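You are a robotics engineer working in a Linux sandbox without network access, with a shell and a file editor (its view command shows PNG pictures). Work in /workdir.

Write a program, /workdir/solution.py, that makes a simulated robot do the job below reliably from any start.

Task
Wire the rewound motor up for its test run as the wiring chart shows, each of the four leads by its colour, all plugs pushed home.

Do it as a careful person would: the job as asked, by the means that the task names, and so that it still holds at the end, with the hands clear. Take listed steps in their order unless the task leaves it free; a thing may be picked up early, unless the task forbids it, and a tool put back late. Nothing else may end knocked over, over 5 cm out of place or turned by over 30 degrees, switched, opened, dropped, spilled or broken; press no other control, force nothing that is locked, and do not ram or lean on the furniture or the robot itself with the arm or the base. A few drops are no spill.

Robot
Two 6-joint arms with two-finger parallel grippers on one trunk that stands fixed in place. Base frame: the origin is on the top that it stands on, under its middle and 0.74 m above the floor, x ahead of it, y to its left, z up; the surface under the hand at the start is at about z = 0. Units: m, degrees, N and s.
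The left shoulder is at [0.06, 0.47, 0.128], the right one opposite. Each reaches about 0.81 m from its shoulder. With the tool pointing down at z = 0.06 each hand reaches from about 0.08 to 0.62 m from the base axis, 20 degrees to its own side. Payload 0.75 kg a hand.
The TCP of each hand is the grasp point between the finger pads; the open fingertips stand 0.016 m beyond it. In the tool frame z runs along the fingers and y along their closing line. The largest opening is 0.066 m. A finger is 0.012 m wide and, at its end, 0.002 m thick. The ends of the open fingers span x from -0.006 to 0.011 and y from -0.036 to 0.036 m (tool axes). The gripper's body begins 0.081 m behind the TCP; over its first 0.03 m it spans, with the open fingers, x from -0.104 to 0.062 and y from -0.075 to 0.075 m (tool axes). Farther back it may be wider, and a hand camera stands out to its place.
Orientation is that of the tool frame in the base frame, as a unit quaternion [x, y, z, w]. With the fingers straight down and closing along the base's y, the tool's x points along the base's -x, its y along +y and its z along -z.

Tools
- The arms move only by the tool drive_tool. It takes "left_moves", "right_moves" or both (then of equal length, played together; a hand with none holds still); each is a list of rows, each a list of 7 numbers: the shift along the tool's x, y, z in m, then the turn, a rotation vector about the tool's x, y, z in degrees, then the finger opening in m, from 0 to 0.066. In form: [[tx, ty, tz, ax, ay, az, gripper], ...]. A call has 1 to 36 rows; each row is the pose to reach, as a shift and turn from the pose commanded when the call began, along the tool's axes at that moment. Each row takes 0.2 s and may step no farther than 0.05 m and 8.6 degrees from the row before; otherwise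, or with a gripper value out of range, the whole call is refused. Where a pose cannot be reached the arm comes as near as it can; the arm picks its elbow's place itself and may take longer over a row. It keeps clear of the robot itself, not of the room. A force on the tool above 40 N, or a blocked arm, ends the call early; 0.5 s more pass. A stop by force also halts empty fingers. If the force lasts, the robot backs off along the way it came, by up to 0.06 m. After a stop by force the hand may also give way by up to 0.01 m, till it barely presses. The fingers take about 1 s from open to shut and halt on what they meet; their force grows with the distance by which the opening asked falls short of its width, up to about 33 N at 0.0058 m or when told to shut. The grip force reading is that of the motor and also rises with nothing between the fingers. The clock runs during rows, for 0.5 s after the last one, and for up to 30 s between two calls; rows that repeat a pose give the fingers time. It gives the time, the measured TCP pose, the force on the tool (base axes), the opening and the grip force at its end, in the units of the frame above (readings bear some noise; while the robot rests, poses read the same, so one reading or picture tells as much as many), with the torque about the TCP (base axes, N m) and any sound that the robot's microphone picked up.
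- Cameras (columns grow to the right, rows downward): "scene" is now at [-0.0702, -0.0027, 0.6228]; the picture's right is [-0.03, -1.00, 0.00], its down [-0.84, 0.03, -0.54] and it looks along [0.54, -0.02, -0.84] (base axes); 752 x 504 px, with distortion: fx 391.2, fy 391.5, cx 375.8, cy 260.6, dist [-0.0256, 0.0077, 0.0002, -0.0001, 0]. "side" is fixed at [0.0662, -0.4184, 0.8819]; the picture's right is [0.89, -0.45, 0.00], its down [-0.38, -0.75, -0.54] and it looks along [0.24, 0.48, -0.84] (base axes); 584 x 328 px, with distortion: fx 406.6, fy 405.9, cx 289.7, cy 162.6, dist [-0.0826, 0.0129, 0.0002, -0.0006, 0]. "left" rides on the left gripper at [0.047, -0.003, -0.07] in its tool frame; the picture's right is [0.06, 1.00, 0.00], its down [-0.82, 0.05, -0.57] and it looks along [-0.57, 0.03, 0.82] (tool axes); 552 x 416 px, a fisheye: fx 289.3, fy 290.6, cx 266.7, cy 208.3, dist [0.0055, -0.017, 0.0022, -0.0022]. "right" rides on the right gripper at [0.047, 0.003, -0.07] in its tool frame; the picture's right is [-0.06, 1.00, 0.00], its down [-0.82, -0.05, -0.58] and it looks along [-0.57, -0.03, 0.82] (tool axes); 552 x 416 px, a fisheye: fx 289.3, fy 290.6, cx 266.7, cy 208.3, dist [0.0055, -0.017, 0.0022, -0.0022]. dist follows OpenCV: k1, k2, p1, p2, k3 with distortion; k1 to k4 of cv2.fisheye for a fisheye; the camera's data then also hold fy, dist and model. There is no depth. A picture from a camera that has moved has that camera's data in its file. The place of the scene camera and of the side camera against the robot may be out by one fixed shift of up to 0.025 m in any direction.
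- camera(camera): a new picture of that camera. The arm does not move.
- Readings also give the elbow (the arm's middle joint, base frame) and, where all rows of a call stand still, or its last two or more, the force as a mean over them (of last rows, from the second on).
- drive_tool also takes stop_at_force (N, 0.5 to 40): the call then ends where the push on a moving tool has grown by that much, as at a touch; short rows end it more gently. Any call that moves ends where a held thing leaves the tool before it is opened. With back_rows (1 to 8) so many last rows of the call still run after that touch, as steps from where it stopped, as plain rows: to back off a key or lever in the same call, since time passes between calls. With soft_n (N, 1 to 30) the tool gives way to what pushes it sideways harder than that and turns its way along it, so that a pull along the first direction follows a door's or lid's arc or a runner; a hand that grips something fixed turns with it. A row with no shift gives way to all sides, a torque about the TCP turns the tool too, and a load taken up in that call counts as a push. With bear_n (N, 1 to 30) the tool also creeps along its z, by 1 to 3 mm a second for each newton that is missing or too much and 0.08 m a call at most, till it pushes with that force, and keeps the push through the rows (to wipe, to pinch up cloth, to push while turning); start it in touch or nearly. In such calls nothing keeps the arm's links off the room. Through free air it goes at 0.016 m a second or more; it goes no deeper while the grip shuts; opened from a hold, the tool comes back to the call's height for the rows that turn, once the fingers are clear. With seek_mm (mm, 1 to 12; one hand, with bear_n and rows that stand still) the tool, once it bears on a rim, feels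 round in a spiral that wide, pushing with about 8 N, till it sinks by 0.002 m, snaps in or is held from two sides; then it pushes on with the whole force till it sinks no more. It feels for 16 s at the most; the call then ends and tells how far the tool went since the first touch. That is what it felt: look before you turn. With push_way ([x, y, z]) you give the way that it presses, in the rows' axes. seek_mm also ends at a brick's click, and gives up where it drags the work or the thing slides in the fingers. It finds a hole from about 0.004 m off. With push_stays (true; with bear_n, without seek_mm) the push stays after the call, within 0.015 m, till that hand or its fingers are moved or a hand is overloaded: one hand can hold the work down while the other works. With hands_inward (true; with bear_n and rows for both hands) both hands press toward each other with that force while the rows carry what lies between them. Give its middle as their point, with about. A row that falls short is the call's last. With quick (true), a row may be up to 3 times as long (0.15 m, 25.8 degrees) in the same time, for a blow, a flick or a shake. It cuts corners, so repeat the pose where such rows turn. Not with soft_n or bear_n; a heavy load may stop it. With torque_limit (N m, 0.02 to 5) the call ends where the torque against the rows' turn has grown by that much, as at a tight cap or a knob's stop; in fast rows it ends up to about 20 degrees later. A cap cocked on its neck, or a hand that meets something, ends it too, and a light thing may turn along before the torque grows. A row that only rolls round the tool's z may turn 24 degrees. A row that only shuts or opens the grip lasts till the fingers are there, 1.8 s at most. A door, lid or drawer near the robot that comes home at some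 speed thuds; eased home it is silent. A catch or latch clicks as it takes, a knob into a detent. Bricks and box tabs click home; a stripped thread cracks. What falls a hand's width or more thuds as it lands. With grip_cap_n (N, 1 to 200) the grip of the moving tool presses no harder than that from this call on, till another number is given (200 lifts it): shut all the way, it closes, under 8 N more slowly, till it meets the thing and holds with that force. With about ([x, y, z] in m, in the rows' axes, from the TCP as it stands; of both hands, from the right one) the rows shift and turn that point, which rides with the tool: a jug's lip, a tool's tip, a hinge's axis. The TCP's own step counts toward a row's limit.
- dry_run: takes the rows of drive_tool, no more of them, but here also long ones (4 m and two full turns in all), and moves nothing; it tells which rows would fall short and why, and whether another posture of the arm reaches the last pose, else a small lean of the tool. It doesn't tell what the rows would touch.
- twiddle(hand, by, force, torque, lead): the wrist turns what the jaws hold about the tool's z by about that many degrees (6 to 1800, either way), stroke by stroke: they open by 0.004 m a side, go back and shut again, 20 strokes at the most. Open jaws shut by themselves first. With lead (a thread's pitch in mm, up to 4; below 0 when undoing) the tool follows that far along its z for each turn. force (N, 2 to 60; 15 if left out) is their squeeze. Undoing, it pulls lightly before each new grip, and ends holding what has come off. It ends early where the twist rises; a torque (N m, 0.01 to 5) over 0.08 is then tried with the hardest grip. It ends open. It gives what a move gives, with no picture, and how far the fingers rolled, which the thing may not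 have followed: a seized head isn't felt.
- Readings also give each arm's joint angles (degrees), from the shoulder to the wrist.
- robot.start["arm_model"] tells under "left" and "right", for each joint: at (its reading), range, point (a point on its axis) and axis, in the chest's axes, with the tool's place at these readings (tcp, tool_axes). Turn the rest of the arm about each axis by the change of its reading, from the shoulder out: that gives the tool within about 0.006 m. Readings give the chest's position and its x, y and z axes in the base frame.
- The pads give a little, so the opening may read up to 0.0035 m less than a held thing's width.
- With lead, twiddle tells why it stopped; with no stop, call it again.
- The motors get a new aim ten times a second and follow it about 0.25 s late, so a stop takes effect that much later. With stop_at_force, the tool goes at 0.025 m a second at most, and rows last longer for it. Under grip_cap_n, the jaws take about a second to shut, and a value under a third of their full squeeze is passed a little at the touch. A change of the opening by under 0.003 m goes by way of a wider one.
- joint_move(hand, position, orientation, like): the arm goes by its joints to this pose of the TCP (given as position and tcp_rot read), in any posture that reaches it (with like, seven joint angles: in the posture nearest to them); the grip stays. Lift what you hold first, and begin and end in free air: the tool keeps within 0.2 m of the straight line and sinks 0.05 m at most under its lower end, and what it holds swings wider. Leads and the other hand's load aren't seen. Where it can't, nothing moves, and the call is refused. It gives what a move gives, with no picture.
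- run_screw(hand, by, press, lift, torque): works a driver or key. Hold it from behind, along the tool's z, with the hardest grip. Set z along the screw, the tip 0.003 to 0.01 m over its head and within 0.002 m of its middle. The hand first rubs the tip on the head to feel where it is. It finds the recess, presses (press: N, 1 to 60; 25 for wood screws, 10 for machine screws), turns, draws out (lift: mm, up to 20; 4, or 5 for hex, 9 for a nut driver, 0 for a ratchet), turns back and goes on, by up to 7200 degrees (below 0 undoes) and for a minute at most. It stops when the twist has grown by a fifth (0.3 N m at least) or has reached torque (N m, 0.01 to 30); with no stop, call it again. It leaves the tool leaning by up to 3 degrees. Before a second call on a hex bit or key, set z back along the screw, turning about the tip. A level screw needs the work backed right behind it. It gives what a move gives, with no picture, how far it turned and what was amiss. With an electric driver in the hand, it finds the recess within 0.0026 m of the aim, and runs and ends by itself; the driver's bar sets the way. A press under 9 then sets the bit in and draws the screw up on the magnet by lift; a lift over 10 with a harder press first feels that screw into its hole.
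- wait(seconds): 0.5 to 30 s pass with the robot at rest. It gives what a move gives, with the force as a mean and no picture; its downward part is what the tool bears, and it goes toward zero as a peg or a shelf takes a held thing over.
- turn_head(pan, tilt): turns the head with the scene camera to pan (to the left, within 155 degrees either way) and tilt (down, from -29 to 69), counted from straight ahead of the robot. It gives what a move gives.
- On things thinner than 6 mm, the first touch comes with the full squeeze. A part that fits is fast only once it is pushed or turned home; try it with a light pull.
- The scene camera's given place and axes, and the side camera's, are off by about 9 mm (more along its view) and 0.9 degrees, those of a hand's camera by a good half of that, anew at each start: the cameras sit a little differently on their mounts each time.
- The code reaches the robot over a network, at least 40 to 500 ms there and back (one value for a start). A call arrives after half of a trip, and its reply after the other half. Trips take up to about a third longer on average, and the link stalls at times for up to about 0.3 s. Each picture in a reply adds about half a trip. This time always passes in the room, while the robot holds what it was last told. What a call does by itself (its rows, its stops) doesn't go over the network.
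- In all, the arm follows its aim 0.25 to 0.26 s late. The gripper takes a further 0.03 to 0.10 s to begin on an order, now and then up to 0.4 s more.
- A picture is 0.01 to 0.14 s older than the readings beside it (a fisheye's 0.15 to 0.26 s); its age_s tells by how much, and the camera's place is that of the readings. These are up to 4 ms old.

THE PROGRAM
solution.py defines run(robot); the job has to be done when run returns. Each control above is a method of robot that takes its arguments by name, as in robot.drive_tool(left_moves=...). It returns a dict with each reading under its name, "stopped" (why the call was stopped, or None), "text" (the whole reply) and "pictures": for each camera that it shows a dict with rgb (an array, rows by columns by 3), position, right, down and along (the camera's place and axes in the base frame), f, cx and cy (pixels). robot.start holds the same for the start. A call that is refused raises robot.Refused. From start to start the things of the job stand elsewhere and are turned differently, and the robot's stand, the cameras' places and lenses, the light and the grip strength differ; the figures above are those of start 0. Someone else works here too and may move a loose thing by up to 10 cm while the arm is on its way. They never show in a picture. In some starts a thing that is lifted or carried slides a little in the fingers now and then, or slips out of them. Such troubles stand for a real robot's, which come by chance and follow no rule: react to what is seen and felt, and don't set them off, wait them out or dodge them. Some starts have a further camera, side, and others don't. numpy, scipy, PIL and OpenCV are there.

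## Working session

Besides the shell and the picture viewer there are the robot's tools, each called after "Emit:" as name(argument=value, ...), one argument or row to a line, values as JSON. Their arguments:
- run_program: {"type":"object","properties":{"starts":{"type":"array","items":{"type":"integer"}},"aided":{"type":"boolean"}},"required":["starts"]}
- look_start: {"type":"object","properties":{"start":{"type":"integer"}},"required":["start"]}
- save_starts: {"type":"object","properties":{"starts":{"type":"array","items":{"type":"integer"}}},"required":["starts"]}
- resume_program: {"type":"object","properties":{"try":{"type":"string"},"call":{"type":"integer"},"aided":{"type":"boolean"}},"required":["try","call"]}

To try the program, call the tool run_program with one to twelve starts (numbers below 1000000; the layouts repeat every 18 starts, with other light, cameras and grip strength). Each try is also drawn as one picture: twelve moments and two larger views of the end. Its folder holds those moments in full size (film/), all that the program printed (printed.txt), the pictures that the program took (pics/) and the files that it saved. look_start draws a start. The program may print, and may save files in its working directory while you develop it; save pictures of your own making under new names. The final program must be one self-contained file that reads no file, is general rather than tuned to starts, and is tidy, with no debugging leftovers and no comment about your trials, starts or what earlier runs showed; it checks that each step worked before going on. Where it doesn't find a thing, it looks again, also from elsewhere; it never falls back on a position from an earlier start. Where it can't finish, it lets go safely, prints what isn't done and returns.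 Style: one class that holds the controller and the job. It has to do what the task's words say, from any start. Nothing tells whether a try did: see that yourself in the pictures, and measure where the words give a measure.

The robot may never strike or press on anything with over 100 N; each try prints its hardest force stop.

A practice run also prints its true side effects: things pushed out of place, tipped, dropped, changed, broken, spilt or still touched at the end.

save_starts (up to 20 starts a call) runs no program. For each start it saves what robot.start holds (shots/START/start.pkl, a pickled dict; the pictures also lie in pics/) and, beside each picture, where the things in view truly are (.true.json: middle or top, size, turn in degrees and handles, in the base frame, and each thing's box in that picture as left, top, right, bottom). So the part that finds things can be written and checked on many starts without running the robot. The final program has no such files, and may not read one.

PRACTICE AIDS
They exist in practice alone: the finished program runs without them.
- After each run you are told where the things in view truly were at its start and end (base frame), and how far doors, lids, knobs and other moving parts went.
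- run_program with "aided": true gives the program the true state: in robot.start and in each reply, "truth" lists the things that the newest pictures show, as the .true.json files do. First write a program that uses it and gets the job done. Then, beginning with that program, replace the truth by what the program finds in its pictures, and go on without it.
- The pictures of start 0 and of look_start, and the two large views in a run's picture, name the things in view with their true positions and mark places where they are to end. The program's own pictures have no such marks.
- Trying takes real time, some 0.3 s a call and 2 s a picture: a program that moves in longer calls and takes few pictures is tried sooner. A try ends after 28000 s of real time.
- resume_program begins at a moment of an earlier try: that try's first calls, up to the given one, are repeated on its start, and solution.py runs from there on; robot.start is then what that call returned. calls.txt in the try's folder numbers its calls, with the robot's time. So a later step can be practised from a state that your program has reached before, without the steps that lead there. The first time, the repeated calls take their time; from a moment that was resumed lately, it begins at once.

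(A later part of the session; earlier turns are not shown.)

View /workdir/v/a.png

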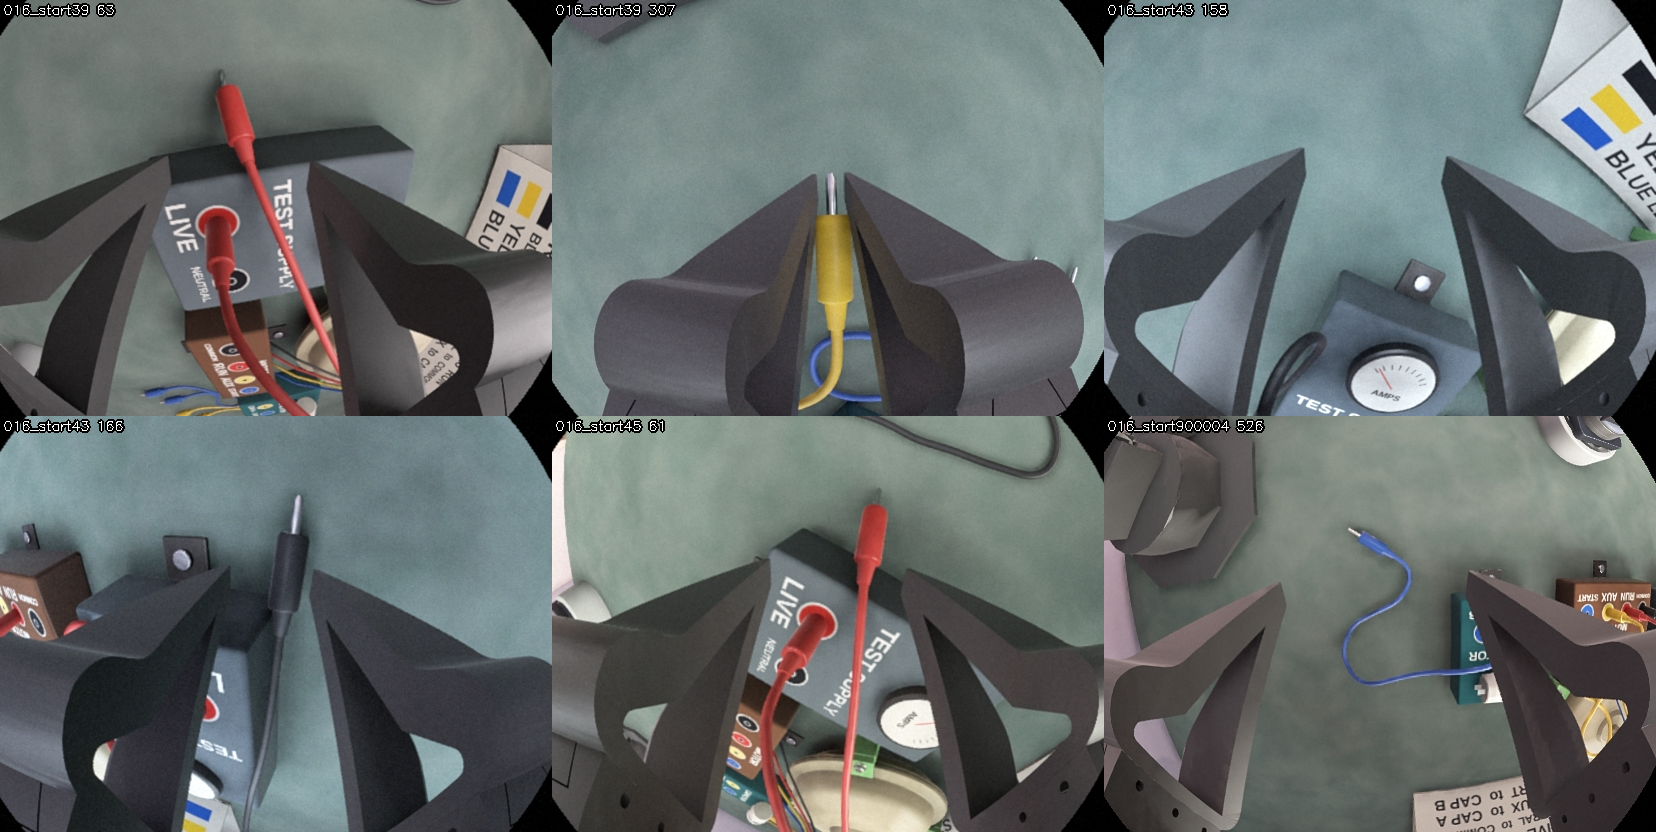

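```bash
cd /workdir && wc -l src/* && cat src/a_head.py src/b0_room.py
```

```text
  455 src/a_head.py
   61 src/b0_room.py
  227 src/b_plugs.py
  138 src/c_locate.py
  170 src/d_motion.py
   54 src/e_survey.py
  404 src/f_job.py
 1509 total
"""Wires the rewound motor up for its test run.

Each lead joins the two sockets of its own colour, as the wiring chart shows. A plug is picked
off the bench with the hand leaning over its cable, stood upright by leaning the hand the other
way, steered to its socket by the hand's camera and pushed home. The arms are read inexactly,
so every picture of the boxes also refines a model of where the hands truly are.
"""
from functools import lru_cache
from itertools import product
from types import SimpleNamespace as Record

import cv2
import numpy as np
from scipy.optimize import least_squares
from scipy.spatial.transform import Rotation

# The chart: each lead's colour, with the box and the name of its two sockets.
CHART = {
    "red": {"supply": "LIVE", "motor": "RUN"},
    "black": {"supply": "NEUTRAL", "motor": "COMMON"},
    "yellow": {"capacitor": "CAP A", "motor": "AUX"},
    "blue": {"capacitor": "CAP B", "motor": "START"},
}
LEADS = {"left": ("red", "black"), "right": ("yellow", "blue")}    # the arm that wires each lead
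# The boxes, measured from the middle of their row of sockets: x to the back, y along the row.
# Their parts (x, y, top, radius) are the meter; the motor, its wires and clamps; the capacitor.
BOXES = {
    "supply": Record(
        sockets={"black": -0.021, "red": 0.021}, back=0.106, half=0.043,
        parts=[(0.075, 0, 0.05, 0.023)]),
    "motor": Record(
        sockets={"blue": -0.054, "yellow": -0.018, "red": 0.018, "black": 0.054},
        back=0.029, half=0.073,
        parts=[(0.135, 0, 0.055, 0.085), (0.135, 0, 0.068, 0.06), (0.135, 0, 0.115, 0.02),
               ((0.03, 0.07), (-0.03, 0.03), 0.07), ((0.07, 0.135), (-0.02, 0.02), 0.1),
               ((0.075, 0.105), (-0.095, 0.095), 0.045)]),
    "capacitor": Record(
        sockets={"blue": -0.021, "yellow": 0.021}, back=0.075, half=0.043,
        parts=[((0.04, 0.064), (-0.034, 0.034), 0.073)]),
}
BOX_FRONT = -0.034
BOX_TOP = 0.040
RING = 0.0108           # outer radius of the white ring round a socket
BARREL = 0.006          # radius of a plug's barrel
HALF_BARREL = 0.014     # half of its length; a plug's place is the middle of its barrel
PIN = 0.014             # length of the pin
FINGER_END = 0.016      # the fingertips' z in the tool frame ...
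FINGER_EDGES = (-0.002, 0.0084)     # ... and the x of their two corners
# Sections (x0, x1, y0, y1, z) through a finger, from its pad outward, and through the rest of the
# hand: its rail, its camera, the bracket opposite and its motor.
FINGER = [(-0.002, 0.0084, 0, 0.002, FINGER_END), (-0.010, 0.016, 0, 0.020, -0.020),
          (-0.011, 0.018, 0, 0.056, -0.026), (-0.018, 0.022, 0, 0.056, -0.075)]
PALM = [((-0.03, 0.03, -0.075, 0.075, -0.078), (-0.03, 0.03, -0.075, 0.075, -0.111)),
        ((0.04, 0.06, -0.016, 0.016, -0.068), (0.03, 0.062, -0.016, 0.016, -0.1)),
        ((-0.065, -0.03, -0.024, 0.024, -0.082), (-0.104, -0.03, -0.024, 0.024, -0.096)),
        ((-0.104, -0.03, -0.024, 0.024, -0.096), (-0.112, -0.03, -0.024, 0.024, -0.12)),
        ((-0.035, 0.035, -0.035, 0.035, -0.13), (-0.03, 0.03, -0.03, 0.03, -0.18))]
GRIP = np.array([0.002, 0, 0.012])  # where a barrel lies between the pads, in the tool frame
OPEN = 0.066
TEXEL = 0.0005          # pixel size of the flattened pictures of a box's top
UP = np.array([0.0, 0.0, 1.0])
SIDEWAYS = np.array([0.0, 1.0, 0.0])    # the fingers' closing line, in the tool frame
DOWNWARD = np.diag([-1.0, 1, -1])   # the tool's axes with the fingers straight down
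JOINTS = [0, 1, 3, 4, 5, 6]         # the joints that move, among the seven that are read
STIFFNESS = np.array([195, 210, 320, 75, 140, 17])  # of those joints, in N m a radian

# Spread of an arm's unknown errors: its joints' zeros, the seat of its base, the seat of its
# hand, and a rest that changes with the posture.
REST = np.r_[[0.0004] * 3, np.radians([0.06] * 3)]
ARM_ERRORS = np.r_[np.radians([1.5, 0.4, 0.4, 2.5, 2.5, 2.5]), [0.0007] * 3, np.radians([0.1] * 3),
                   [0.0007] * 3, np.radians([0.4] * 3), REST]


# ---------------------------------------------------------------------------------- geometry

def unit(v):
    return v / (np.linalg.norm(v, axis=-1, keepdims=True) + 1e-12)


def skew(v):
    return np.array([[0, -v[2], v[1]], [v[2], 0, -v[0]], [-v[1], v[0], 0]])


def turn(vector):
    """Rotation matrix of a rotation vector."""
    angle = np.sqrt(np.dot(vector, vector)) + 1e-15
    k = skew(vector) / angle
    return np.eye(3) + np.sin(angle) * k + (1 - np.cos(angle)) * k @ k


def turn_vector(rotation):
    return Rotation.from_matrix(rotation).as_rotvec()


def frame(rotation, place):
    pose = np.eye(4)
    pose[:3, :3], pose[:3, 3] = rotation, place
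    return pose


def inverse(pose):
    return frame(pose[:3, :3].T, -pose[:3, :3].T @ pose[:3, 3])


def carry(pose, points):
    """Points of a frame, expressed in the frame that holds its pose."""
    return np.asarray(points) @ pose[:3, :3].T + pose[:3, 3]


def nudged(pose, twist):
    """The pose shifted by twist[:3] and turned about its own origin by twist[3:]."""
    return frame(turn(twist[3:]) @ pose[:3, :3], pose[:3, 3] + twist[:3])


def twist_to(goal, pose):
    return np.r_[goal[:3, 3] - pose[:3, 3], turn_vector(goal[:3, :3] @ pose[:3, :3].T)]


def heading(degrees):
    return turn(UP * np.radians(degrees))[:, 0]


def bearing(direction):
    return np.degrees(np.arctan2(direction[1], direction[0]))


def attitude(yaw, lean, tilt=0):
    """Tool axes: the fingers swung from straight down toward yaw by lean, and sideways by tilt."""
    return Rotation.from_euler("ZXY", [yaw, tilt, -lean], degrees=True).as_matrix() @ DOWNWARD


def pose_of(stance):
    """The tool's pose in a stance: the place of the GRIP point, then yaw, lean and tilt."""
    axes = attitude(*stance[3:])
    return frame(axes, stance[:3] - axes @ GRIP)


def stance_of(pose):
    yaw, tilt, pitch = Rotation.from_matrix(pose[:3, :3] @ DOWNWARD).as_euler("ZXY", degrees=True)
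    return np.r_[carry(pose, GRIP), yaw, -pitch, tilt]


def raised(stance, height):
    return stance + np.r_[height * UP, 0, 0, 0]


def backed(stance, distance, height):
    """A stance drawn back against its yaw and raised."""
    return stance + np.r_[height * UP - distance * heading(stance[3]), 0, 0, 0]


def clear_of_bench(stance, opening):
    """A grasp's stance, raised by what the lower fingertip of a tilted hand needs."""
    return raised(stance, opening / 2 * abs(np.sin(np.radians(stance[5]))))


def grid(xs, ys, z):
    x, y = np.meshgrid(xs, ys, indexing="ij")
    return np.stack([x, y, np.full_like(x, z)], -1)


# -------------------------------------------------------------------------------- kinematics

def make_arm(start, name, index):
    model = start["arm_model"][name]
    chest = np.array(start["chest position"])
    axes = Rotation.from_matrix(np.array(model["tool_axes"]).T).as_matrix()
    home = frame(axes, model["tcp"] + chest)
    size = len(ARM_ERRORS)
    return Record(
        name=name, side=1 if name == "left" else -1, errors=slice(index * size, (index + 1) * size),
        zero=np.radians(model["at"])[JOINTS], limits=np.radians(model["range"])[JOINTS],
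        points=np.array(model["point"])[JOINTS] + chest, axes=unit(np.array(model["axis"])[JOINTS]),
        home=home, grip=OPEN, q=None, order=None, seen_at=None, balance=None,
        mount=inverse(home) @ make_view(start["pictures"][name]).pose,
        droop=np.zeros(6), slack=np.radians([0.17, 0.9, 0.42, 0.15, 0.28, 0.1]))


def chain(arm, q):
    """The tool's pose as read at joint angles q, its Jacobian, and the joints' places."""
    moved = np.eye(4)
    points, axes = np.zeros((6, 3)), np.zeros((6, 3))
    for j, (point, axis) in enumerate(zip(arm.points, arm.axes)):
        points[j], axes[j] = carry(moved, point), moved[:3, :3] @ axis
        rotation = turn(axis * (q[j] - arm.zero[j]))
        moved = moved @ frame(rotation, point - rotation @ point)
    pose = moved @ arm.home
    return pose, np.c_[np.cross(axes, pose[:3, 3] - points), axes].T, points


def read_joints(arm, reply):
    """Joint angles, refined by the pose reading, which is rounded more finely."""
    q = np.radians(reply[arm.name + "_joint angles"])[JOINTS]
    read = frame(Rotation.from_quat(reply[arm.name + "_tcp_rot"]).as_matrix(),
                 reply[arm.name + "_position"])
    pose, jacobian, _ = chain(arm, q)
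    weight = np.repeat([6.0, 0.9], 3)
    rows = jacobian * weight[:, None]
    return q + np.linalg.solve(rows.T @ rows + np.eye(6), rows.T @ (weight * twist_to(read, pose)))


def true_tool(arm, q, errors):
    """The tool's true pose and how it changes with each error; the first six are the joints."""
    pose, jacobian, points = chain(arm, q + errors[:6])
    effect = np.c_[jacobian, np.eye(6), np.zeros((6, 6)), np.eye(6)]
    effect[:3, 9:12] = skew(points[0] - pose[:3, 3])
    effect[:3, 12:15] = effect[3:, 15:18] = pose[:3, :3]
    return nudged(pose, effect[:, 6:] @ errors[6:]), effect


# ---------------------------------------------------------------------------------- pictures

def make_view(picture):
    axes = np.array([picture["right"], picture["down"], picture["along"]]).T
    return Record(rgb=np.asarray(picture["rgb"], np.float32), dist=np.array(picture["dist"]),
                  focal=np.array([picture["f"], picture["fy"]]),
                  centre=np.array([picture["cx"], picture["cy"]]),
                  pose=frame(Rotation.from_matrix(axes).as_matrix(), picture["position"]))


def fisheye_gain(view, angle):
    return np.polyval([*view.dist[::-1], 1], np.minimum(angle, 1.4) ** 2)


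def project(view, points, pose=None):
    local = carry(inverse(view.pose if pose is None else pose), points)
    radius = np.hypot(local[..., 0], local[..., 1]) + 1e-12
    angle = np.arctan2(radius, local[..., 2])
    scale = angle * fisheye_gain(view, angle) / radius
    return local[..., :2] * scale[..., None] * view.focal + view.centre


def pixel_rates(view, points):
    """How the pixels of points change as the points shift, in pixels a metre."""
    pixels = project(view, points)
    return np.stack([project(view, points + d) - pixels for d in np.eye(3) * 1e-5], -1) / 1e-5


def in_picture(view, pixels, margin=3):
    size = np.array(view.rgb.shape[1::-1])
    inside = np.all((pixels > margin) & (pixels < size - 1 - margin), -1)
    return inside & (np.linalg.norm((pixels - view.centre) / view.focal, axis=-1) < 1.0)


def sample(image, pixels):
    pixels = pixels.astype(np.float32)
    return cv2.remap(image, pixels[..., 0], pixels[..., 1], cv2.INTER_LINEAR,
                     borderMode=cv2.BORDER_REPLICATE)


def slopes(image, blur=0.7):
    """Brightness gradients along the rows and along the columns."""
    smooth = cv2.GaussianBlur(image, (0, 0), blur)
    return cv2.Sobel(smooth, -1, 0, 1) / 8, cv2.Sobel(smooth, -1, 1, 0) / 8


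def peaks(score, least, apart):
    """Indices of the local maxima of a score map, best first."""
    tops = np.argwhere((score > least) & (score == cv2.dilate(score, np.ones((apart, apart)))))
    return sorted(map(tuple, tops), key=lambda at: -score[at])


def vertex(before, at, after):
    """Offset of a peak from the middle of three samples."""
    return np.clip((before - after) / (2 * (before - 2 * at + after) - 1e-9), -1, 1)


def summit(score):
    """Place of a score map's maximum, to a part of a cell and from the map's middle; its value."""
    inner = score[1:-1, 1:-1]
    i, j = np.add(np.unravel_index(inner.argmax(), inner.shape), 1)
    place = [i + vertex(*score[i - 1:i + 2, j]), j + vertex(*score[i, j - 1:j + 2])]
    return place - (np.array(score.shape) - 1) / 2, score[i, j]


# ----------------------------------------------------------------------- the hand's own fingers

def finger_outline(side, opening):
    """Points along a fingertip's outline in the tool frame, and the outline's direction there."""
    far, near = (np.array([x, opening / 2 + 0.0003, FINGER_END]) for x in FINGER_EDGES)
    lines = [(far, [-0.004, 0, -0.022]), (far, near - far), (near, [0.004, 0.01, -0.022])]
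    along = np.linspace(0.08, 0.92, 16)[:, None]
    points = np.vstack([origin + along * way for origin, way in lines])
    ways = np.repeat([way for _, way in lines], len(along), 0)
    return points * [1, side, 1], ways * [1, side, 1]


def fit_mount(views, nominal):
    """The camera's pose in the tool frame, from where the open fingertips show in its pictures."""
    edges = 0
    for view in views:
        down, right = slopes(view.rgb)
        doubled = np.dstack([(right ** 2 - down ** 2).mean(-1), (2 * right * down).mean(-1)])
        size = np.sqrt(np.linalg.norm(doubled, axis=-1))
        edges += doubled / ((size + 1e-3) * (cv2.dilate(size, np.ones((5, 5))) + 3))[..., None]
    view = views[0]
    tips = np.array([finger_outline(side, OPEN)[0][24] for side in (1, -1)])
    spread = np.r_[[0.004] * 3, np.radians([0.4] * 3)]
    error = np.zeros(6)
    for reach in (45, 3, 2):
        mount = nudged(nominal, error * spread)
        found = project(view, tips, mount)
        steps = np.arange(-reach, reach + 1.0)
        shifts = grid(steps, steps, 0)[..., :2].reshape(-1, 1, 2)
        for tip, side in zip(found, (1, -1)):
            points, ways = finger_outline(side, OPEN)
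            pixels = project(view, points, mount)
            x, y = unit(project(view, points + 0.01 * ways, mount) - pixels).T
            agree = sample(edges, pixels + shifts) * np.c_[y * y - x * x, -2 * x * y]
            tip += summit(agree.sum((1, 2)).reshape(len(steps), -1))[0]
        error = least_squares(lambda e: np.r_[
            (project(view, tips, nudged(nominal, e * spread)) - found).ravel() / 0.2, e], error).x
    return nudged(nominal, error * spread)


def white_balance(views, mount):
    """Gains that give the hand's grey fingers, and so all else, their true colours."""
    grey = np.mean([view.rgb[finger_mask(view, mount, OPEN) > 0].mean(0) for view in views], 0)
    return grey.mean() / grey


def finger_mask(view, mount, opening):
    """1 where the hand's own fingers hide the picture."""
    mask = np.zeros(view.rgb.shape[:2], np.uint8)
    sections = [(-0.003, 0.009, 0.001, FINGER_END), (-0.010, 0.016, 0.020, -0.020),
                (-0.011, 0.018, 0.058, -0.026), (-0.018, 0.022, 0.060, -0.075)]
    for side in (1, -1):
        corners = np.array([[[x, side * (opening / 2 + y), z] for x in (x0, x1) for y in (0, thick)]
                            for x0, x1, thick, z in sections])
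        for pair in zip(corners, corners[1:]):
            ends = np.vstack(pair)
            pixels = project(view, (ends[:, None] + ends[None]).reshape(-1, 3) / 2, mount)
            cv2.fillConvexPoly(mask, cv2.convexHull(pixels.round().astype(np.int32)), 1)
    return cv2.dilate(mask, np.ones((3, 3))).astype(np.float32)


def visible(view, pixels):
    """Which pixels lie in the picture and beside the fingers."""
    hidden = sample(view.fingers, pixels.reshape(-1, *pixels.shape[-2:]))
    return in_picture(view, pixels) & (hidden.reshape(pixels.shape[:-1]) < 0.5)


# ------------------------------------------------------------------------- boxes and sockets

def find_rings(view):
    """The white-edged sockets in a picture: place, pixel and colour of each."""
    plane = grid(np.arange(0.08, 0.55, 0.001), np.arange(-0.42, 0.42, 0.001), BOX_TOP)
    grey = view.rgb.mean(-1)
    along_x, along_y = slopes(sample(grey, project(view, plane)))
    size = np.hypot(along_x, along_y) + 2
    i, j = np.mgrid[-18:19, -18:19] * 0.001
    distance = np.hypot(i, j) + 1e-9
    radii = RING * 1.07 ** np.arange(-3, 4)
    scores = []
    for radius in radii:
        band = np.exp(-0.5 * ((distance - radius - 0.0004) / 0.0006) ** 2)
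        band /= -band.sum() * distance
        scores.append(cv2.filter2D(along_x / size, -1, band * i)
                      + cv2.filter2D(along_y / size, -1, band * j))
    scores = np.array(scores)
    best = scores.max(0)
    spokes = np.array([[heading(a) for a in range(0, 360, 10)]])
    rings = []
    for i, j in peaks(best[2:-2, 2:-2], 0.6, 15):
        place = plane[i + 2, j + 2] + np.r_[summit(best[i:i + 5, j:j + 5])[0] * 0.001, 0]
        radius = radii[scores[:, i + 2, j + 2].argmax()]
        middle = np.median(sample(view.rgb, project(view, place + spokes * 0.58 * radius))[0], 0)
        r, g, b = middle / (middle.sum() + 20)
        votes = {"red": r - g - 0.05, "yellow": min(r, g) - b - 0.01, "blue": b - r - 0.07,
                 "black": 0.03}
        place, share = centre_ring(view, place, radius)
        if share > 0.8:
            rings.append(Record(place=place, pixel=project(view, place),
                                colour=max(votes, key=votes.get)))
    return rings


def centre_ring(view, place, radius):
    """The exact middle of a ring near place, and the share of its rim that shows."""
    angles = np.arange(48) * np.pi / 24
    spokes = np.c_[np.cos(angles), np.sin(angles), 0 * angles]
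    offsets = np.arange(-0.0024, 0.0025, 0.0002)
    pixels = project(view, place + spokes[:, None] * (radius + offsets)[:, None])
    profile = cv2.GaussianBlur(sample(view.rgb, pixels).mean(-1), (9, 1), 2,
                               borderType=cv2.BORDER_REPLICATE)
    fall = -np.gradient(profile, axis=1)
    fall = np.maximum(fall - 0.6 * fall.max(1, keepdims=True), 1e-9)
    rim = fall @ offsets / fall.sum(1)
    shapes = np.c_[spokes[:, :2], np.ones(48), np.cos(2 * angles), np.sin(2 * angles)]
    fit, misfit = robust_solve(shapes, rim / 0.0002, np.full(5, 100.0), np.zeros(5))
    return place + np.r_[fit[:2] * 0.0002, 0], np.mean(abs(misfit) < 2)


def robust_solve(rows, values, spread, expected):
    """Linear fit that discounts outliers; values have unit noise, the unknowns a normal prior."""
    weight = np.ones(len(values))
    for tolerance in (8, 4, 2, 1.5, 1.5, 1.5):
        heavy = rows.T * weight
        fit = np.linalg.solve(heavy @ rows + np.diag(spread ** -2),
                              heavy @ values + expected / spread ** 2)
        misfit = values - rows @ fit
        weight = 1 / (1 + (misfit / tolerance) ** 2)
    return fit, misfit


def group_rings(rings, box):
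    """The rings that are this box's sockets, in its order, or None."""
    colours, offsets = list(box.sockets), np.array(list(box.sockets.values()))
    span = offsets[-1] - offsets[0]
    for first in (r for r in rings if r.colour == colours[0]):
        for last in (r for r in rings if r.colour == colours[-1]):
            row = (last.place - first.place) / span
            if not (0.75 < np.linalg.norm(row) < 1.3 and row[1] > 0.5):
                continue
            middle = (first.place + last.place) / 2
            near = [r for r in rings if np.linalg.norm(r.place - middle) < span / 2 + 0.055]
            near.sort(key=lambda r: r.place @ row)
            if [r.colour for r in near] == colours:
                return near
    return None


def lid_grid(box, margin=0):
    """Points on the lettered part of a box's top, in the box's frame, with a margin in texels."""
    half = round(box.half / TEXEL) - 4 + margin
    back = round(min(box.back - 0.002, 0.036) / TEXEL) + margin
    return grid(np.arange(-60 - margin, back + 1) * TEXEL, np.arange(-half, half + 1) * TEXEL, 0)


def match_lid(view, box, pose, lid, reach):
    """Finds patches of a box's lettering in a picture: their places on the box and pixels."""
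    margin = round(reach / TEXEL)
    local = lid_grid(box, margin)
    pixels = project(view, carry(pose, local))
    shown, flat = visible(view, pixels), sample(view.rgb, pixels)
    places, found = [], []
    for y in box.sockets.values():
        rates = (pixel_rates(view, carry(pose, [0, y, 0])) @ pose[:3, :2]) * TEXEL
        cells = grid(np.arange(-8.0, 9), np.arange(-8.0, 9), 0)[..., :2]
        blur = np.exp(-0.5 * ((cells @ rates.T / 0.8) ** 2).sum(-1))
        soft = cv2.filter2D(lid, -1, blur / blur.sum())
        for x, aside, deep, wide in ((0, 0, 24, 24), (0, -0.009, 24, 12), (0, 0.009, 24, 12),
                                     (-0.018, -0.008, 16, 16), (-0.018, 0.008, 16, 16)):
            i, j = np.round(([x, y + aside] - local[margin, margin, :2]) / TEXEL).astype(int)
            patch = soft[i - deep:i + deep + 1, j - wide:j + wide + 1]
            area = np.s_[i - deep:i + deep + 2 * margin + 1, j - wide:j + wide + 2 * margin + 1]
            if shown[area][margin:-margin, margin:-margin].mean() < 0.85:
                continue
            shift, score = summit(cv2.matchTemplate(flat[area], patch, cv2.TM_CCOEFF_NORMED))
            if score > 0.72 and abs(shift).max() < margin - 0.8:
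                places.append([x, y + aside, 0])
                found.append(project(view, carry(pose, places[-1] + np.r_[shift * TEXEL, 0])))
    return places, found



# --------------------------------------------------------------------------- room for the hand

def block(pose, xs, ys, top, radius=0.0):
    """An upright obstacle: a rectangle in a level frame, grown by radius, from the bench to top."""
    middle = carry(pose, [np.mean(xs), np.mean(ys), 0])
    return [*middle[:2], *pose[:2, 0], np.ptp(xs) / 2, np.ptp(ys) / 2, radius, top]


def robot_blocks(arms):
    """The robot's mast and feet, and the limits of the bench that lies between its shoulders."""
    base = np.eye(4)
    blocks = [block(base, 0.01, 0, 0.11, 0.05), block(base, 0.01, 0, 0.7, 0.022)]
    for arm in arms:
        x, y, _ = arm.points[0]
        blocks += [block(base, x, y, 0.012, 0.105), block(base, x, y, 0.16, 0.07),
                   block(base, (-1, 1), (y + arm.side * 0.11, y + arm.side), 1)]
    return blocks


def box_blocks(name, pose):
    """A box, its screw tabs and what stands on it or behind it."""
    box = BOXES[name]
    parts = [((BOX_FRONT, box.back), (-box.half, box.half), BOX_TOP),
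             ((BOX_FRONT - 0.02, box.back + 0.02), (-0.009, 0.009), 0.005)]
    return [block(pose, *part) for part in parts + box.parts]


def plug_block(plug, cable=0.0):
    """A plug that lies on the bench, with so much of its cable."""
    pose = frame(turn(UP * np.radians(bearing(plug.axis))), plug.place)
    return block(pose, (-0.01 - cable, 0.01), 0, plug.place[2] + BARREL - 0.001, BARREL - 0.001)


def gaps(points, blocks):
    """Distance of each point from the nearest block, negative inside."""
    x, y, cos, sin, deep, wide, radius, top = np.transpose(blocks)
    dx, dy = points[:, :1] - x, points[:, 1:2] - y
    aside = outside(abs(dx * cos + dy * sin) - deep, abs(dy * cos - dx * sin) - wide) - radius
    return outside(aside, points[:, 2:] - top).min(1)


def outside(a, b):
    return np.hypot(np.maximum(a, 0), np.maximum(b, 0)) + np.minimum(np.maximum(a, b), 0)


def loft(first, last, counts):
    """Points all over a solid between two rectangles (x0, x1, y0, y1, z)."""
    return np.vstack([grid(np.linspace(x0, x1, counts[0]), np.linspace(y0, y1, counts[1]), z)
                      for x0, x1, y0, y1, z in np.linspace(first, last, counts[2])]).reshape(-1, 3)


@lru_cache
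def hand_shape(opening):
    """Points on the hand in the tool frame, and the room that each should keep."""
    counts = (5, 3, 10), (4, 8, 2), (2, 6, 5)
    finger = np.vstack([loft(*part) for part in zip(FINGER, FINGER[1:], counts)])
    finger += [0, opening / 2, 0]
    points = np.vstack([finger, finger * [1, -1, 1]] + [loft(*part, (3, 7, 3)) for part in PALM])
    return points, np.clip(0.12 * (FINGER_END - points[:, 2]), 0.001, 0.005)
```

```bash
cd /workdir && cat src/f_job.py | head -400
```

```text
    # ---------------------------------------------------------------------------- finding plugs

    def lying_plugs(self, view, colour, middle, reach):
        """The plugs of that colour which a picture shows on the bench within reach of a place."""
        steps = np.arange(-reach, reach, 0.001)
        hidden = np.maximum(view.fingers, block_mask(view, self.fixtures(), BARREL))
        found = find_plugs(view, colour, grid(middle[0] + steps, middle[1] + steps, BARREL), hidden)
        plugs = []
        for plug in found[:4]:
            plug = fit_plug(view, plug, np.diag([0.003, 0.003, 0.0007]),
                            [0.15 * UP, 0.03 * np.cross(UP, plug.axis)])
            known = any(np.linalg.norm(seen.place - plug.place) < 0.008
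                        and seen.axis @ plug.axis > 0.95 for seen in self.last_seen[colour])
            if plug.score + min(plug.agree.mean(), 0.93) > (1.1 if known else 1.38):
                plugs.append(plug)
        return plugs

    def scan(self, arm, middle, reach):
        """Looks for the loose plugs on this arm's side within reach of a place."""
        view = self.look(arm)
        self.in_sight = [plug for colour in LEADS[arm.name]
                         for plug in self.lying_plugs(view, colour, middle, reach)]
        for colour in LEADS[arm.name]:
            plugs = [plug for plug in self.in_sight if plug.colour == colour]
            if len(plugs) >= len(self.last_seen[colour]):
                self.last_seen[colour] = plugs

    def search(self, arm, socket):
        """Looks from one place after another for a grasp on a plug for that socket."""
        places = [plug.place for plug in self.last_seen[socket[1]][:1]]
        places += [np.array([x, arm.side * y, 0]) for x, y in (
            (0.18, 0.29), (0.3, 0.34), (0.15, 0.15), (0.42, 0.33), (0.2, 0.41), (0.13, 0.03))]
        for place in places:
            arm.grip = OPEN
            if any(self.travel((arm, self.lookout(arm, place, 0.29, 0, lean, 0.12)))
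                   for lean in (-20, -8)):
                self.scan(arm, place + [0.04, 0, 0], 0.25)
                grasp = self.choose_grasp(arm, socket)
                if grasp:
                    return grasp
        return None

    def held_plug(self, arm, held, fresh=False):
        """Looks how the plug lies in the fingers; None if it isn't seen there."""
        view = self.look(arm)
        view = Record(**{**vars(view), "pose": arm.mount})
        if not fresh:
            return find_slide(view, held, 0.0001, 6)
        seen = find_slide(view, held, 0.0004, 4)
        return seen and find_swing(view, seen)

    # ------------------------------------------------------------------------- planning a grasp

    def room_in(self, arm, stance, opening, blocks):
        """The clearance of an arm in a stance, reached from its resting posture."""
        q = arm.zero
        for part in np.linspace(self.rest(arm), stance, 5):
            q = self.solve(arm, pose_of(part), q)
            if q is None or q[4] < 0.2:
                return -1
        return self.clearance(arm, q, opening, blocks)

    def over(self, arm, plug, lean, tilt=0):
        """The stance that has a lying plug between the pads, with the hand over its cable."""
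        yaw = (bearing(-plug.axis) + arm.side * 45 + 180) % 360 - 180 - arm.side * 45
        return np.r_[(plug.place - 0.001 * plug.axis)[:2], plug.place[2] - 0.0005, yaw, -lean, tilt]

    def plan_grasp(self, arm, plug, socket):
        """The best way to take a plug up for that socket, or None."""
        blocks = self.obstacles() + [plug_block(near) for near in self.in_sight if near is not plug]
        options = [(abs(lean - 35) + 2 * abs(tilt) + 8 * (opening < 0.024), lean, tilt, opening)
                   for lean in (35, 30, 25, 20, 15, 0) for tilt in (0, 10, -10, 20, -20, 30, -30)
                   for opening in (0.026, 0.018)]
        for cost, lean, tilt, opening in sorted(options):
            stance = self.over(arm, plug, lean, tilt)
            if self.room_in(arm, clear_of_bench(stance, opening), opening, blocks) > 0.0005:
                tries = sum(np.linalg.norm(place - plug.place) < 0.012 for place in self.tried)
                cost += 500 * np.linalg.norm(plug.place - self.socket(*socket)) + 30 * tries
                return Record(plug=plug, stance=stance, opening=opening, cost=cost, tries=tries)
        return None

    def choose_grasp(self, arm, socket):
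        """The best grasp on a plug in sight that belongs in that socket, or None."""
        grasps = [self.plan_grasp(arm, plug, socket)
                  for plug in self.in_sight if plug.colour == socket[1]]
        return min((grasp for grasp in grasps if grasp and grasp.tries < 3),
                   key=lambda grasp: grasp.cost, default=None)

    def free_spots(self, arm, colour):
        """Plugs as they could lie on the bench to be taken up easily, the best first."""
        box = self.box_pose(next(iter(CHART[colour])))[:3, 3]
        anchors = [self.socket(*socket) for socket in self.plugged if socket[1] == colour]
        blocks = self.obstacles() + [plug_block(plug, 0.15)
                                     for plugs in self.last_seen.values() for plug in plugs]
        spots = []
        for ahead, aside in ((-0.09, 0.12), (-0.12, 0.08), (-0.02, 0.15), (0.06, 0.15),
                             (-0.13, 0), (-0.12, -0.06), (-0.1, 0.18), (0, 0.22)):
            place = box + [ahead, arm.side * aside, BARREL - BOX_TOP]
            stretch = max([0.21] + [np.linalg.norm(anchor - place) for anchor in anchors])
            ways = [Record(colour=colour, place=place, axis=-heading(arm.side * yaw))
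                    for yaw in (0, -30, 30, -70)]
            for spot in ways:
                room = self.room_in(arm, self.over(arm, spot, 25), 0.04, blocks)
                spot.score = min(room, 0.012) - stretch - 0.0008 * len(spots)
            spots.append(max(ways, key=lambda spot: spot.score))
        return sorted(spots, key=lambda spot: -spot.score)

    # --------------------------------------------------------------- picking up and laying down

    def holding(self, arm):
        return arm.grip == 0 and self.opening(arm) > 0.008

    def pick(self, arm, grasp, socket):
        """Closes in on a plug, looking on the way, and lifts it; gives how it lies in the hand."""
        for height, opening, reach in ((0.06, 0.045, 0.13), (0.02, None, 0.07)):
            arm.grip, place = opening or grasp.opening, grasp.plug.place
            if not self.travel((arm, raised(grasp.stance, height))):
                self.tried.append(place)
                return None
            self.scan(arm, place, reach)
            grasp = self.choose_grasp(arm, socket)
            if not grasp:
                self.tried.append(place)
                return None
        plug = grasp.plug
        self.tried.append(plug.place)
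        if not self.pinch(arm, grasp):
            self.let_go(arm, 0.02, 0, 0.04)
            return None
        to_tool = inverse(self.tool(arm))
        held = Record(colour=plug.colour, place=carry(to_tool, plug.place) * [1, 0, 1],
                      axis=unit(to_tool[:3, :3] @ plug.axis * [1, 0, 1]))
        self.last_seen[plug.colour] = [other for other in self.last_seen[plug.colour]
                                       if np.linalg.norm(other.place - plug.place) > 0.012]
        self.slide(arm, raised(grasp.stance, 0.035))
        seen = self.holding(arm) and self.held_plug(arm, held, fresh=True)
        if seen:
            self.tried.pop()
        if seen and held_firmly(seen):
            return seen
        self.lay_down(arm, seen or held)
        return None

    def pinch(self, arm, grasp):
        """Lowers the fingers to the bench on both sides of a plug and shuts them on it."""
        arm.grip = grasp.opening
        if not self.travel((arm, raised(grasp.stance, 0.016))):
            return False
        self.settle(arm, pose_of(raised(grasp.stance, 0.015)), GRIP, [0.0012, 0.0012, 0.004], 4)
        self.slide(arm, raised(clear_of_bench(grasp.stance, arm.grip), 0.002), pace=0.005)
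        if stance_of(self.tool(arm))[2] > clear_of_bench(grasp.stance, arm.grip)[2] + 0.007:
            return False
        self.set_grip(arm, 0.015)
        low = clear_of_bench(grasp.stance, 2 * BARREL)
        for _ in range(2):
            self.slide(arm, low, free=False)
            if stance_of(self.tool(arm))[2] < low[2] + 0.001:
                break
        return (self.set_grip(arm, 0) or self.set_grip(arm, 0)) and self.holding(arm)

    def let_go(self, arm, opening, distance, height):
        """Opens the fingers and draws the hand back and up."""
        self.set_grip(arm, opening) or self.set_grip(arm, opening)
        self.slide(arm, backed(stance_of(self.tool(arm)), distance, height))

    def lay_down(self, arm, held):
        """Lays a plug that is still in the hand on a free spot of the bench."""
        if self.holding(arm):
            spot = self.free_spots(arm, held.colour)[0]
            stance = self.over(arm, spot, np.clip(90 - lean_of(held), 0, 30))
            if self.travel((arm, raised(stance, 0.03))):
                self.slide(arm, raised(stance, 0.005), free=False)
            self.last_seen[held.colour].insert(0, spot)
        self.let_go(arm, 0.026, 0, 0.05)

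    # ------------------------------------------------------------------------ putting a plug in

    def seat_stance(self, held, socket, yaw):
        """The stance in which a held plug is upright and home in a socket."""
        lean = min(lean_of(held), 77)
        reach = attitude(yaw, lean) @ (tip_of(held) - GRIP)
        return np.r_[self.socket(*socket) - PIN * UP - reach, yaw, lean, 0]

    def plan_seat(self, arm, held, socket):
        """The yaw that leaves the hand most room at a socket, or None if there is none."""
        best, most = None, -0.002
        blocks = self.obstacles()
        for swing in (-8, 0, -16, -20, -24, 10, -32, -40, 20, 30):
            yaw = bearing(self.box_pose(socket[0])[:3, 0]) + arm.side * swing
            seat = self.seat_stance(held, socket, yaw)
            room = min(self.room_in(arm, stance, 0.019, blocks)
                       for stance in (raised(seat, 0.003), backed(seat, 0.04, 0.05)))
            if room > most + 0.0002:
                best, most = yaw, room
            if most > 0.003:
                break
        return best

    def bear(self, arm, held, stance, force, way=-1):
        """Moves a held plug a step down (or up), with the joints loaded to press it straight down.

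        Gives how far its tip is then off that stance, and the force that is left on it.
        """
        q = self.solve(arm, pose_of(stance))
        q = arm.q if q is None else q
        pose, jacobian, _ = chain(arm, q)
        levers = jacobian.T @ np.r_[UP, np.cross(pose[:3, :3] @ tip_of(held), UP)]
        ways = np.clip(np.linalg.solve(jacobian, np.r_[way * UP, 0, 0, 0]) / 0.3, -1, 1)
        self.play((arm, [q + arm.droop + arm.slack * ways - force * levers / STIFFNESS] * 2))
        miss = carry(self.tool(arm), tip_of(held)) - carry(pose_of(stance), tip_of(held))
        return miss, force + miss[2] / (levers @ (levers / STIFFNESS))

    def push(self, arm, held, socket, seat, short):
        """Presses a held plug down from so far short of its seat till it snaps home or sticks.

        False if it stays on the rim.
        """
        heard, force = self.sounds.count("snap"), 0
        aim = raised(seat, short)
        for _ in range(35):
            step = 0.6 if short > PIN else 1.5
            miss, force = self.bear(arm, held, aim, force + step)
            short = aim[2] + miss[2] - seat[2]
            if short > PIN - 0.001:
                aim[:2] -= 0.7 * (aim[:2] + miss[:2] - seat[:2])
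            aim[2] += miss[2] - 0.0007
            if self.sounds.count("snap") > heard:
                self.bear(arm, held, aim, max(force + 3, 9))
                self.home.add(socket)
                break
            limit = 7.5 if short > PIN - 0.004 else 18
            if force > limit or short < -0.005 or not self.holding(arm):
                break
        if socket not in self.home and short > PIN - 0.004:
            return False
        self.bear(arm, held, aim, 1)
        return True

    def enter(self, arm, held, socket, yaw):
        """Feels for the hole with a held plug, which may be swung more than it seems to be."""
        flat = np.clip(0.2 * (lean_of(held) - 58), -1, 2)   # a flat view makes the pin seem farther
        for swing in (0, -4, 4, 0, -8, 8):
            guess = slipped(held, 0, swing + flat)
            seat = self.seat_stance(guess, socket, yaw)
            self.slide(arm, raised(seat, PIN + 0.007))
            if not self.holding(arm):
                return False
            if self.push(arm, guess, socket, seat, PIN + 0.005):
                return True
            self.slide(arm, raised(seat, PIN + 0.012), free=False)
        return False

    def plug_in(self, arm, held, socket):
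        """Carries a held plug to its socket and pushes it in; False if it didn't go in."""
        yaw = self.plan_seat(arm, held, socket)
        if yaw is None:
            return False
        if not self.travel((arm, backed(self.seat_stance(held, socket, yaw), 0.04, 0.05))):
            return False
        held = self.held_plug(arm, held) or held
        self.slide(arm, raised(self.seat_stance(held, socket, yaw), PIN + 0.014))
        held = self.held_plug(arm, held) or held
        if not (held_firmly(held) and self.enter(arm, held, socket, yaw)):
            return False
        self.plugged.add(socket)
        self.let_go(arm, 0.02, 0.04, 0.02)
        return True

    # ------------------------------------------------------------------------ plugs that are in

    def take_hold(self, arm, socket):
        """Grips the plug that stands in a socket: how it is held, its seat, and how far short."""
        axis = turn(np.radians(55) * SIDEWAYS) @ UP
        held = Record(colour=socket[1], place=GRIP + 0.001 * axis, axis=axis)
        yaw, arm.grip = self.plan_seat(arm, held, socket) or 0, 0.024
        if not self.travel((arm, backed(self.seat_stance(held, socket, yaw), 0.04, 0.025))):
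            return None
        view = self.look(arm)
        short = standing_plug(view, socket[1], self.socket(*socket)) or 0
        seat = self.seat_stance(held, socket, yaw)
        self.slide(arm, backed(seat, 0.016, short + 0.005), raised(seat, short))
        self.settle(arm, pose_of(raised(seat, short)), GRIP, [0.001] * 3, 3)
        self.set_grip(arm, 0)
        if self.holding(arm):
            return held, seat, short
        self.plugged.discard(socket)
        self.home.discard(socket)
        self.let_go(arm, 0.02, 0.04, 0.02)
        return None

    def press_home(self, arm, socket):
        """Takes a new hold of a plug that may not be home, and pushes it again."""
        hold = self.take_hold(arm, socket)
        if hold:
            held, seat, short = hold
            self.push(arm, held, socket, seat, min(short, 0.008))
            if short < 0.002:
                self.home.add(socket)
            self.let_go(arm, 0.02, 0.04, 0.02)

    def unplug(self, arm, socket):
        """Pulls the plug out of a socket; gives how it lies in the hand, or None."""
        hold = self.take_hold(arm, socket)
        if not hold:
            return None
        (held, seat, short), force = hold, 0
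        for _ in range(20):
            miss, force = self.bear(arm, held, raised(seat, short + 0.002), force - 1.5, way=1)
            short += 0.002 + miss[2]
            if short > PIN or force < -25 or not self.holding(arm):
                break
        if short < PIN or not self.holding(arm):
            self.let_go(arm, 0.02, 0.04, 0.02)
            return None
        self.plugged.discard(socket)
        self.home.discard(socket)
        self.slide(arm, raised(seat, 0.05))
        return held

    def hoist(self, arm, held):
        """Lifts a lead by one plug till the other hangs free, and lands that on a free spot."""
        self.last_seen[held.colour] = []
        start, blocks = stance_of(self.tool(arm)), self.obstacles()
        for height, spot, swing, lean in product((0.44, 0.39), self.free_spots(arm, held.colour)[:4],
                                                 (-15, 0, -30), (35, 50)):
            above = np.r_[spot.place[:2], height, arm.side * swing, lean, 0]
            landed = above + np.r_[0.15 * (start - above)[:2], 0.24 - height, 0, 0, 0]
            stances = [start, np.r_[start[:2], height, start[3], lean + 10, 0], above, landed]
            way = self.trace(arm, stances, arm.q, 2 * BARREL, blocks)
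            if way:
                self.drive((arm, self.glide(arm, way, 0.015)))
                self.last_seen[held.colour] = [spot]
                return

    def inspect(self, arm, name):
        """Looks at this arm's plugs in a box, and presses those that don't show to be home."""
        unsure = {(name, colour) for colour in LEADS[arm.name]} & self.plugged
        self.home -= unsure
        for swing, height, lean in ((-15, 0.05, 38), (-35, 0.07, 28), (15, 0.06, 32), (0, 0.1, 15)):
            if not unsure:
                break
            middle = np.mean([self.socket(*socket) for socket in unsure], 0)
            arm.grip = OPEN
            if self.travel((arm, backed(np.r_[middle, arm.side * swing, lean, 0], 0.06, height))):
                view = self.look(arm)
                for socket in unsure:
                    short = standing_plug(view, socket[1], self.socket(*socket))
                    if short is not None and short < 0.002:
                        self.home.add(socket)
                unsure -= self.home
        for socket in sorted(unsure):
            self.press_home(arm, socket)

    # ---------------------------------------------------------------------------------- the job

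    def wire(self, arm, colour):
        """Gets both plugs of a lead into their sockets."""
        sockets = [(box, colour) for box in CHART[colour]]
        self.tried = []
        for _ in range(10):
            free = [socket for socket in sockets if socket not in self.plugged]
            if not free:
                return
            socket = free[0]
            grasp = self.search(arm, socket)
            if grasp:
                held = self.pick(arm, grasp, socket)
            elif len(free) == 1:
                held, socket = self.unplug(arm, sockets[socket == sockets[0]]), sockets[0]
                if held:
                    self.hoist(arm, held)
            else:
                return
            if held and not self.plug_in(arm, held, socket):
                self.lay_down(arm, held)
            if socket in self.plugged - self.home:
                self.press_home(arm, socket)

    def stand_back(self, arm):
        self.travel((arm, self.rest(arm)))

    def work(self):
        """Wires all leads and inspects them, going over the job again while anything is amiss."""
        left, right = self.arms
        for _ in range(3 if self.survey() else 0):
            for arm, other in ((left, right), (right, left)):
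                self.stand_back(other)
                for colour in LEADS[arm.name]:
                    self.wire(arm, colour)
            pops = self.sounds.count("pop")
            for arm, name in ((right, "capacitor"), (left, "supply")):
                self.inspect(arm, "motor")
                self.inspect(arm, name)
                self.stand_back(arm)
            if len(self.home) == 2 * len(CHART) and self.sounds.count("pop") == pops:
                print("All four leads are wired as the chart shows, and all plugs are home.")
                return
        for arm in self.arms:
            self.stand_back(arm)
```

```bash
cd /workdir && cat src/f_job.py | tail -n +401; cat dev/main.py dev/build.sh
```

```text
        for colour, sockets in CHART.items():
            for box, name in sockets.items():
                if (box, colour) not in self.home:
                    print(f"Not done: the {colour} lead is not home in {name} on the {box}.")


def run(robot):
    import sys,os; sys.path.insert(0,'/workdir/dev')
    from logrobot import LogRobot, traced
    from resume import NAMES
    robot=LogRobot(robot); w=Wiring(robot)
    traced(w,NAMES)
    if int(os.getcwd().split('start')[1].split('_')[0])>=900000:
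        done=set(); s=w.search
        def search(arm,socket):
            if socket[0]=='motor' and socket not in done: done.add(socket); return None
            return s(arm,socket)
        w.search=search
    w.work(); print(w.sounds)
cd /workdir; cat src/a_head.py src/b0_room.py src/b_plugs.py src/c_locate.py src/d_motion.py src/e_survey.py "$@" > solution.py
```

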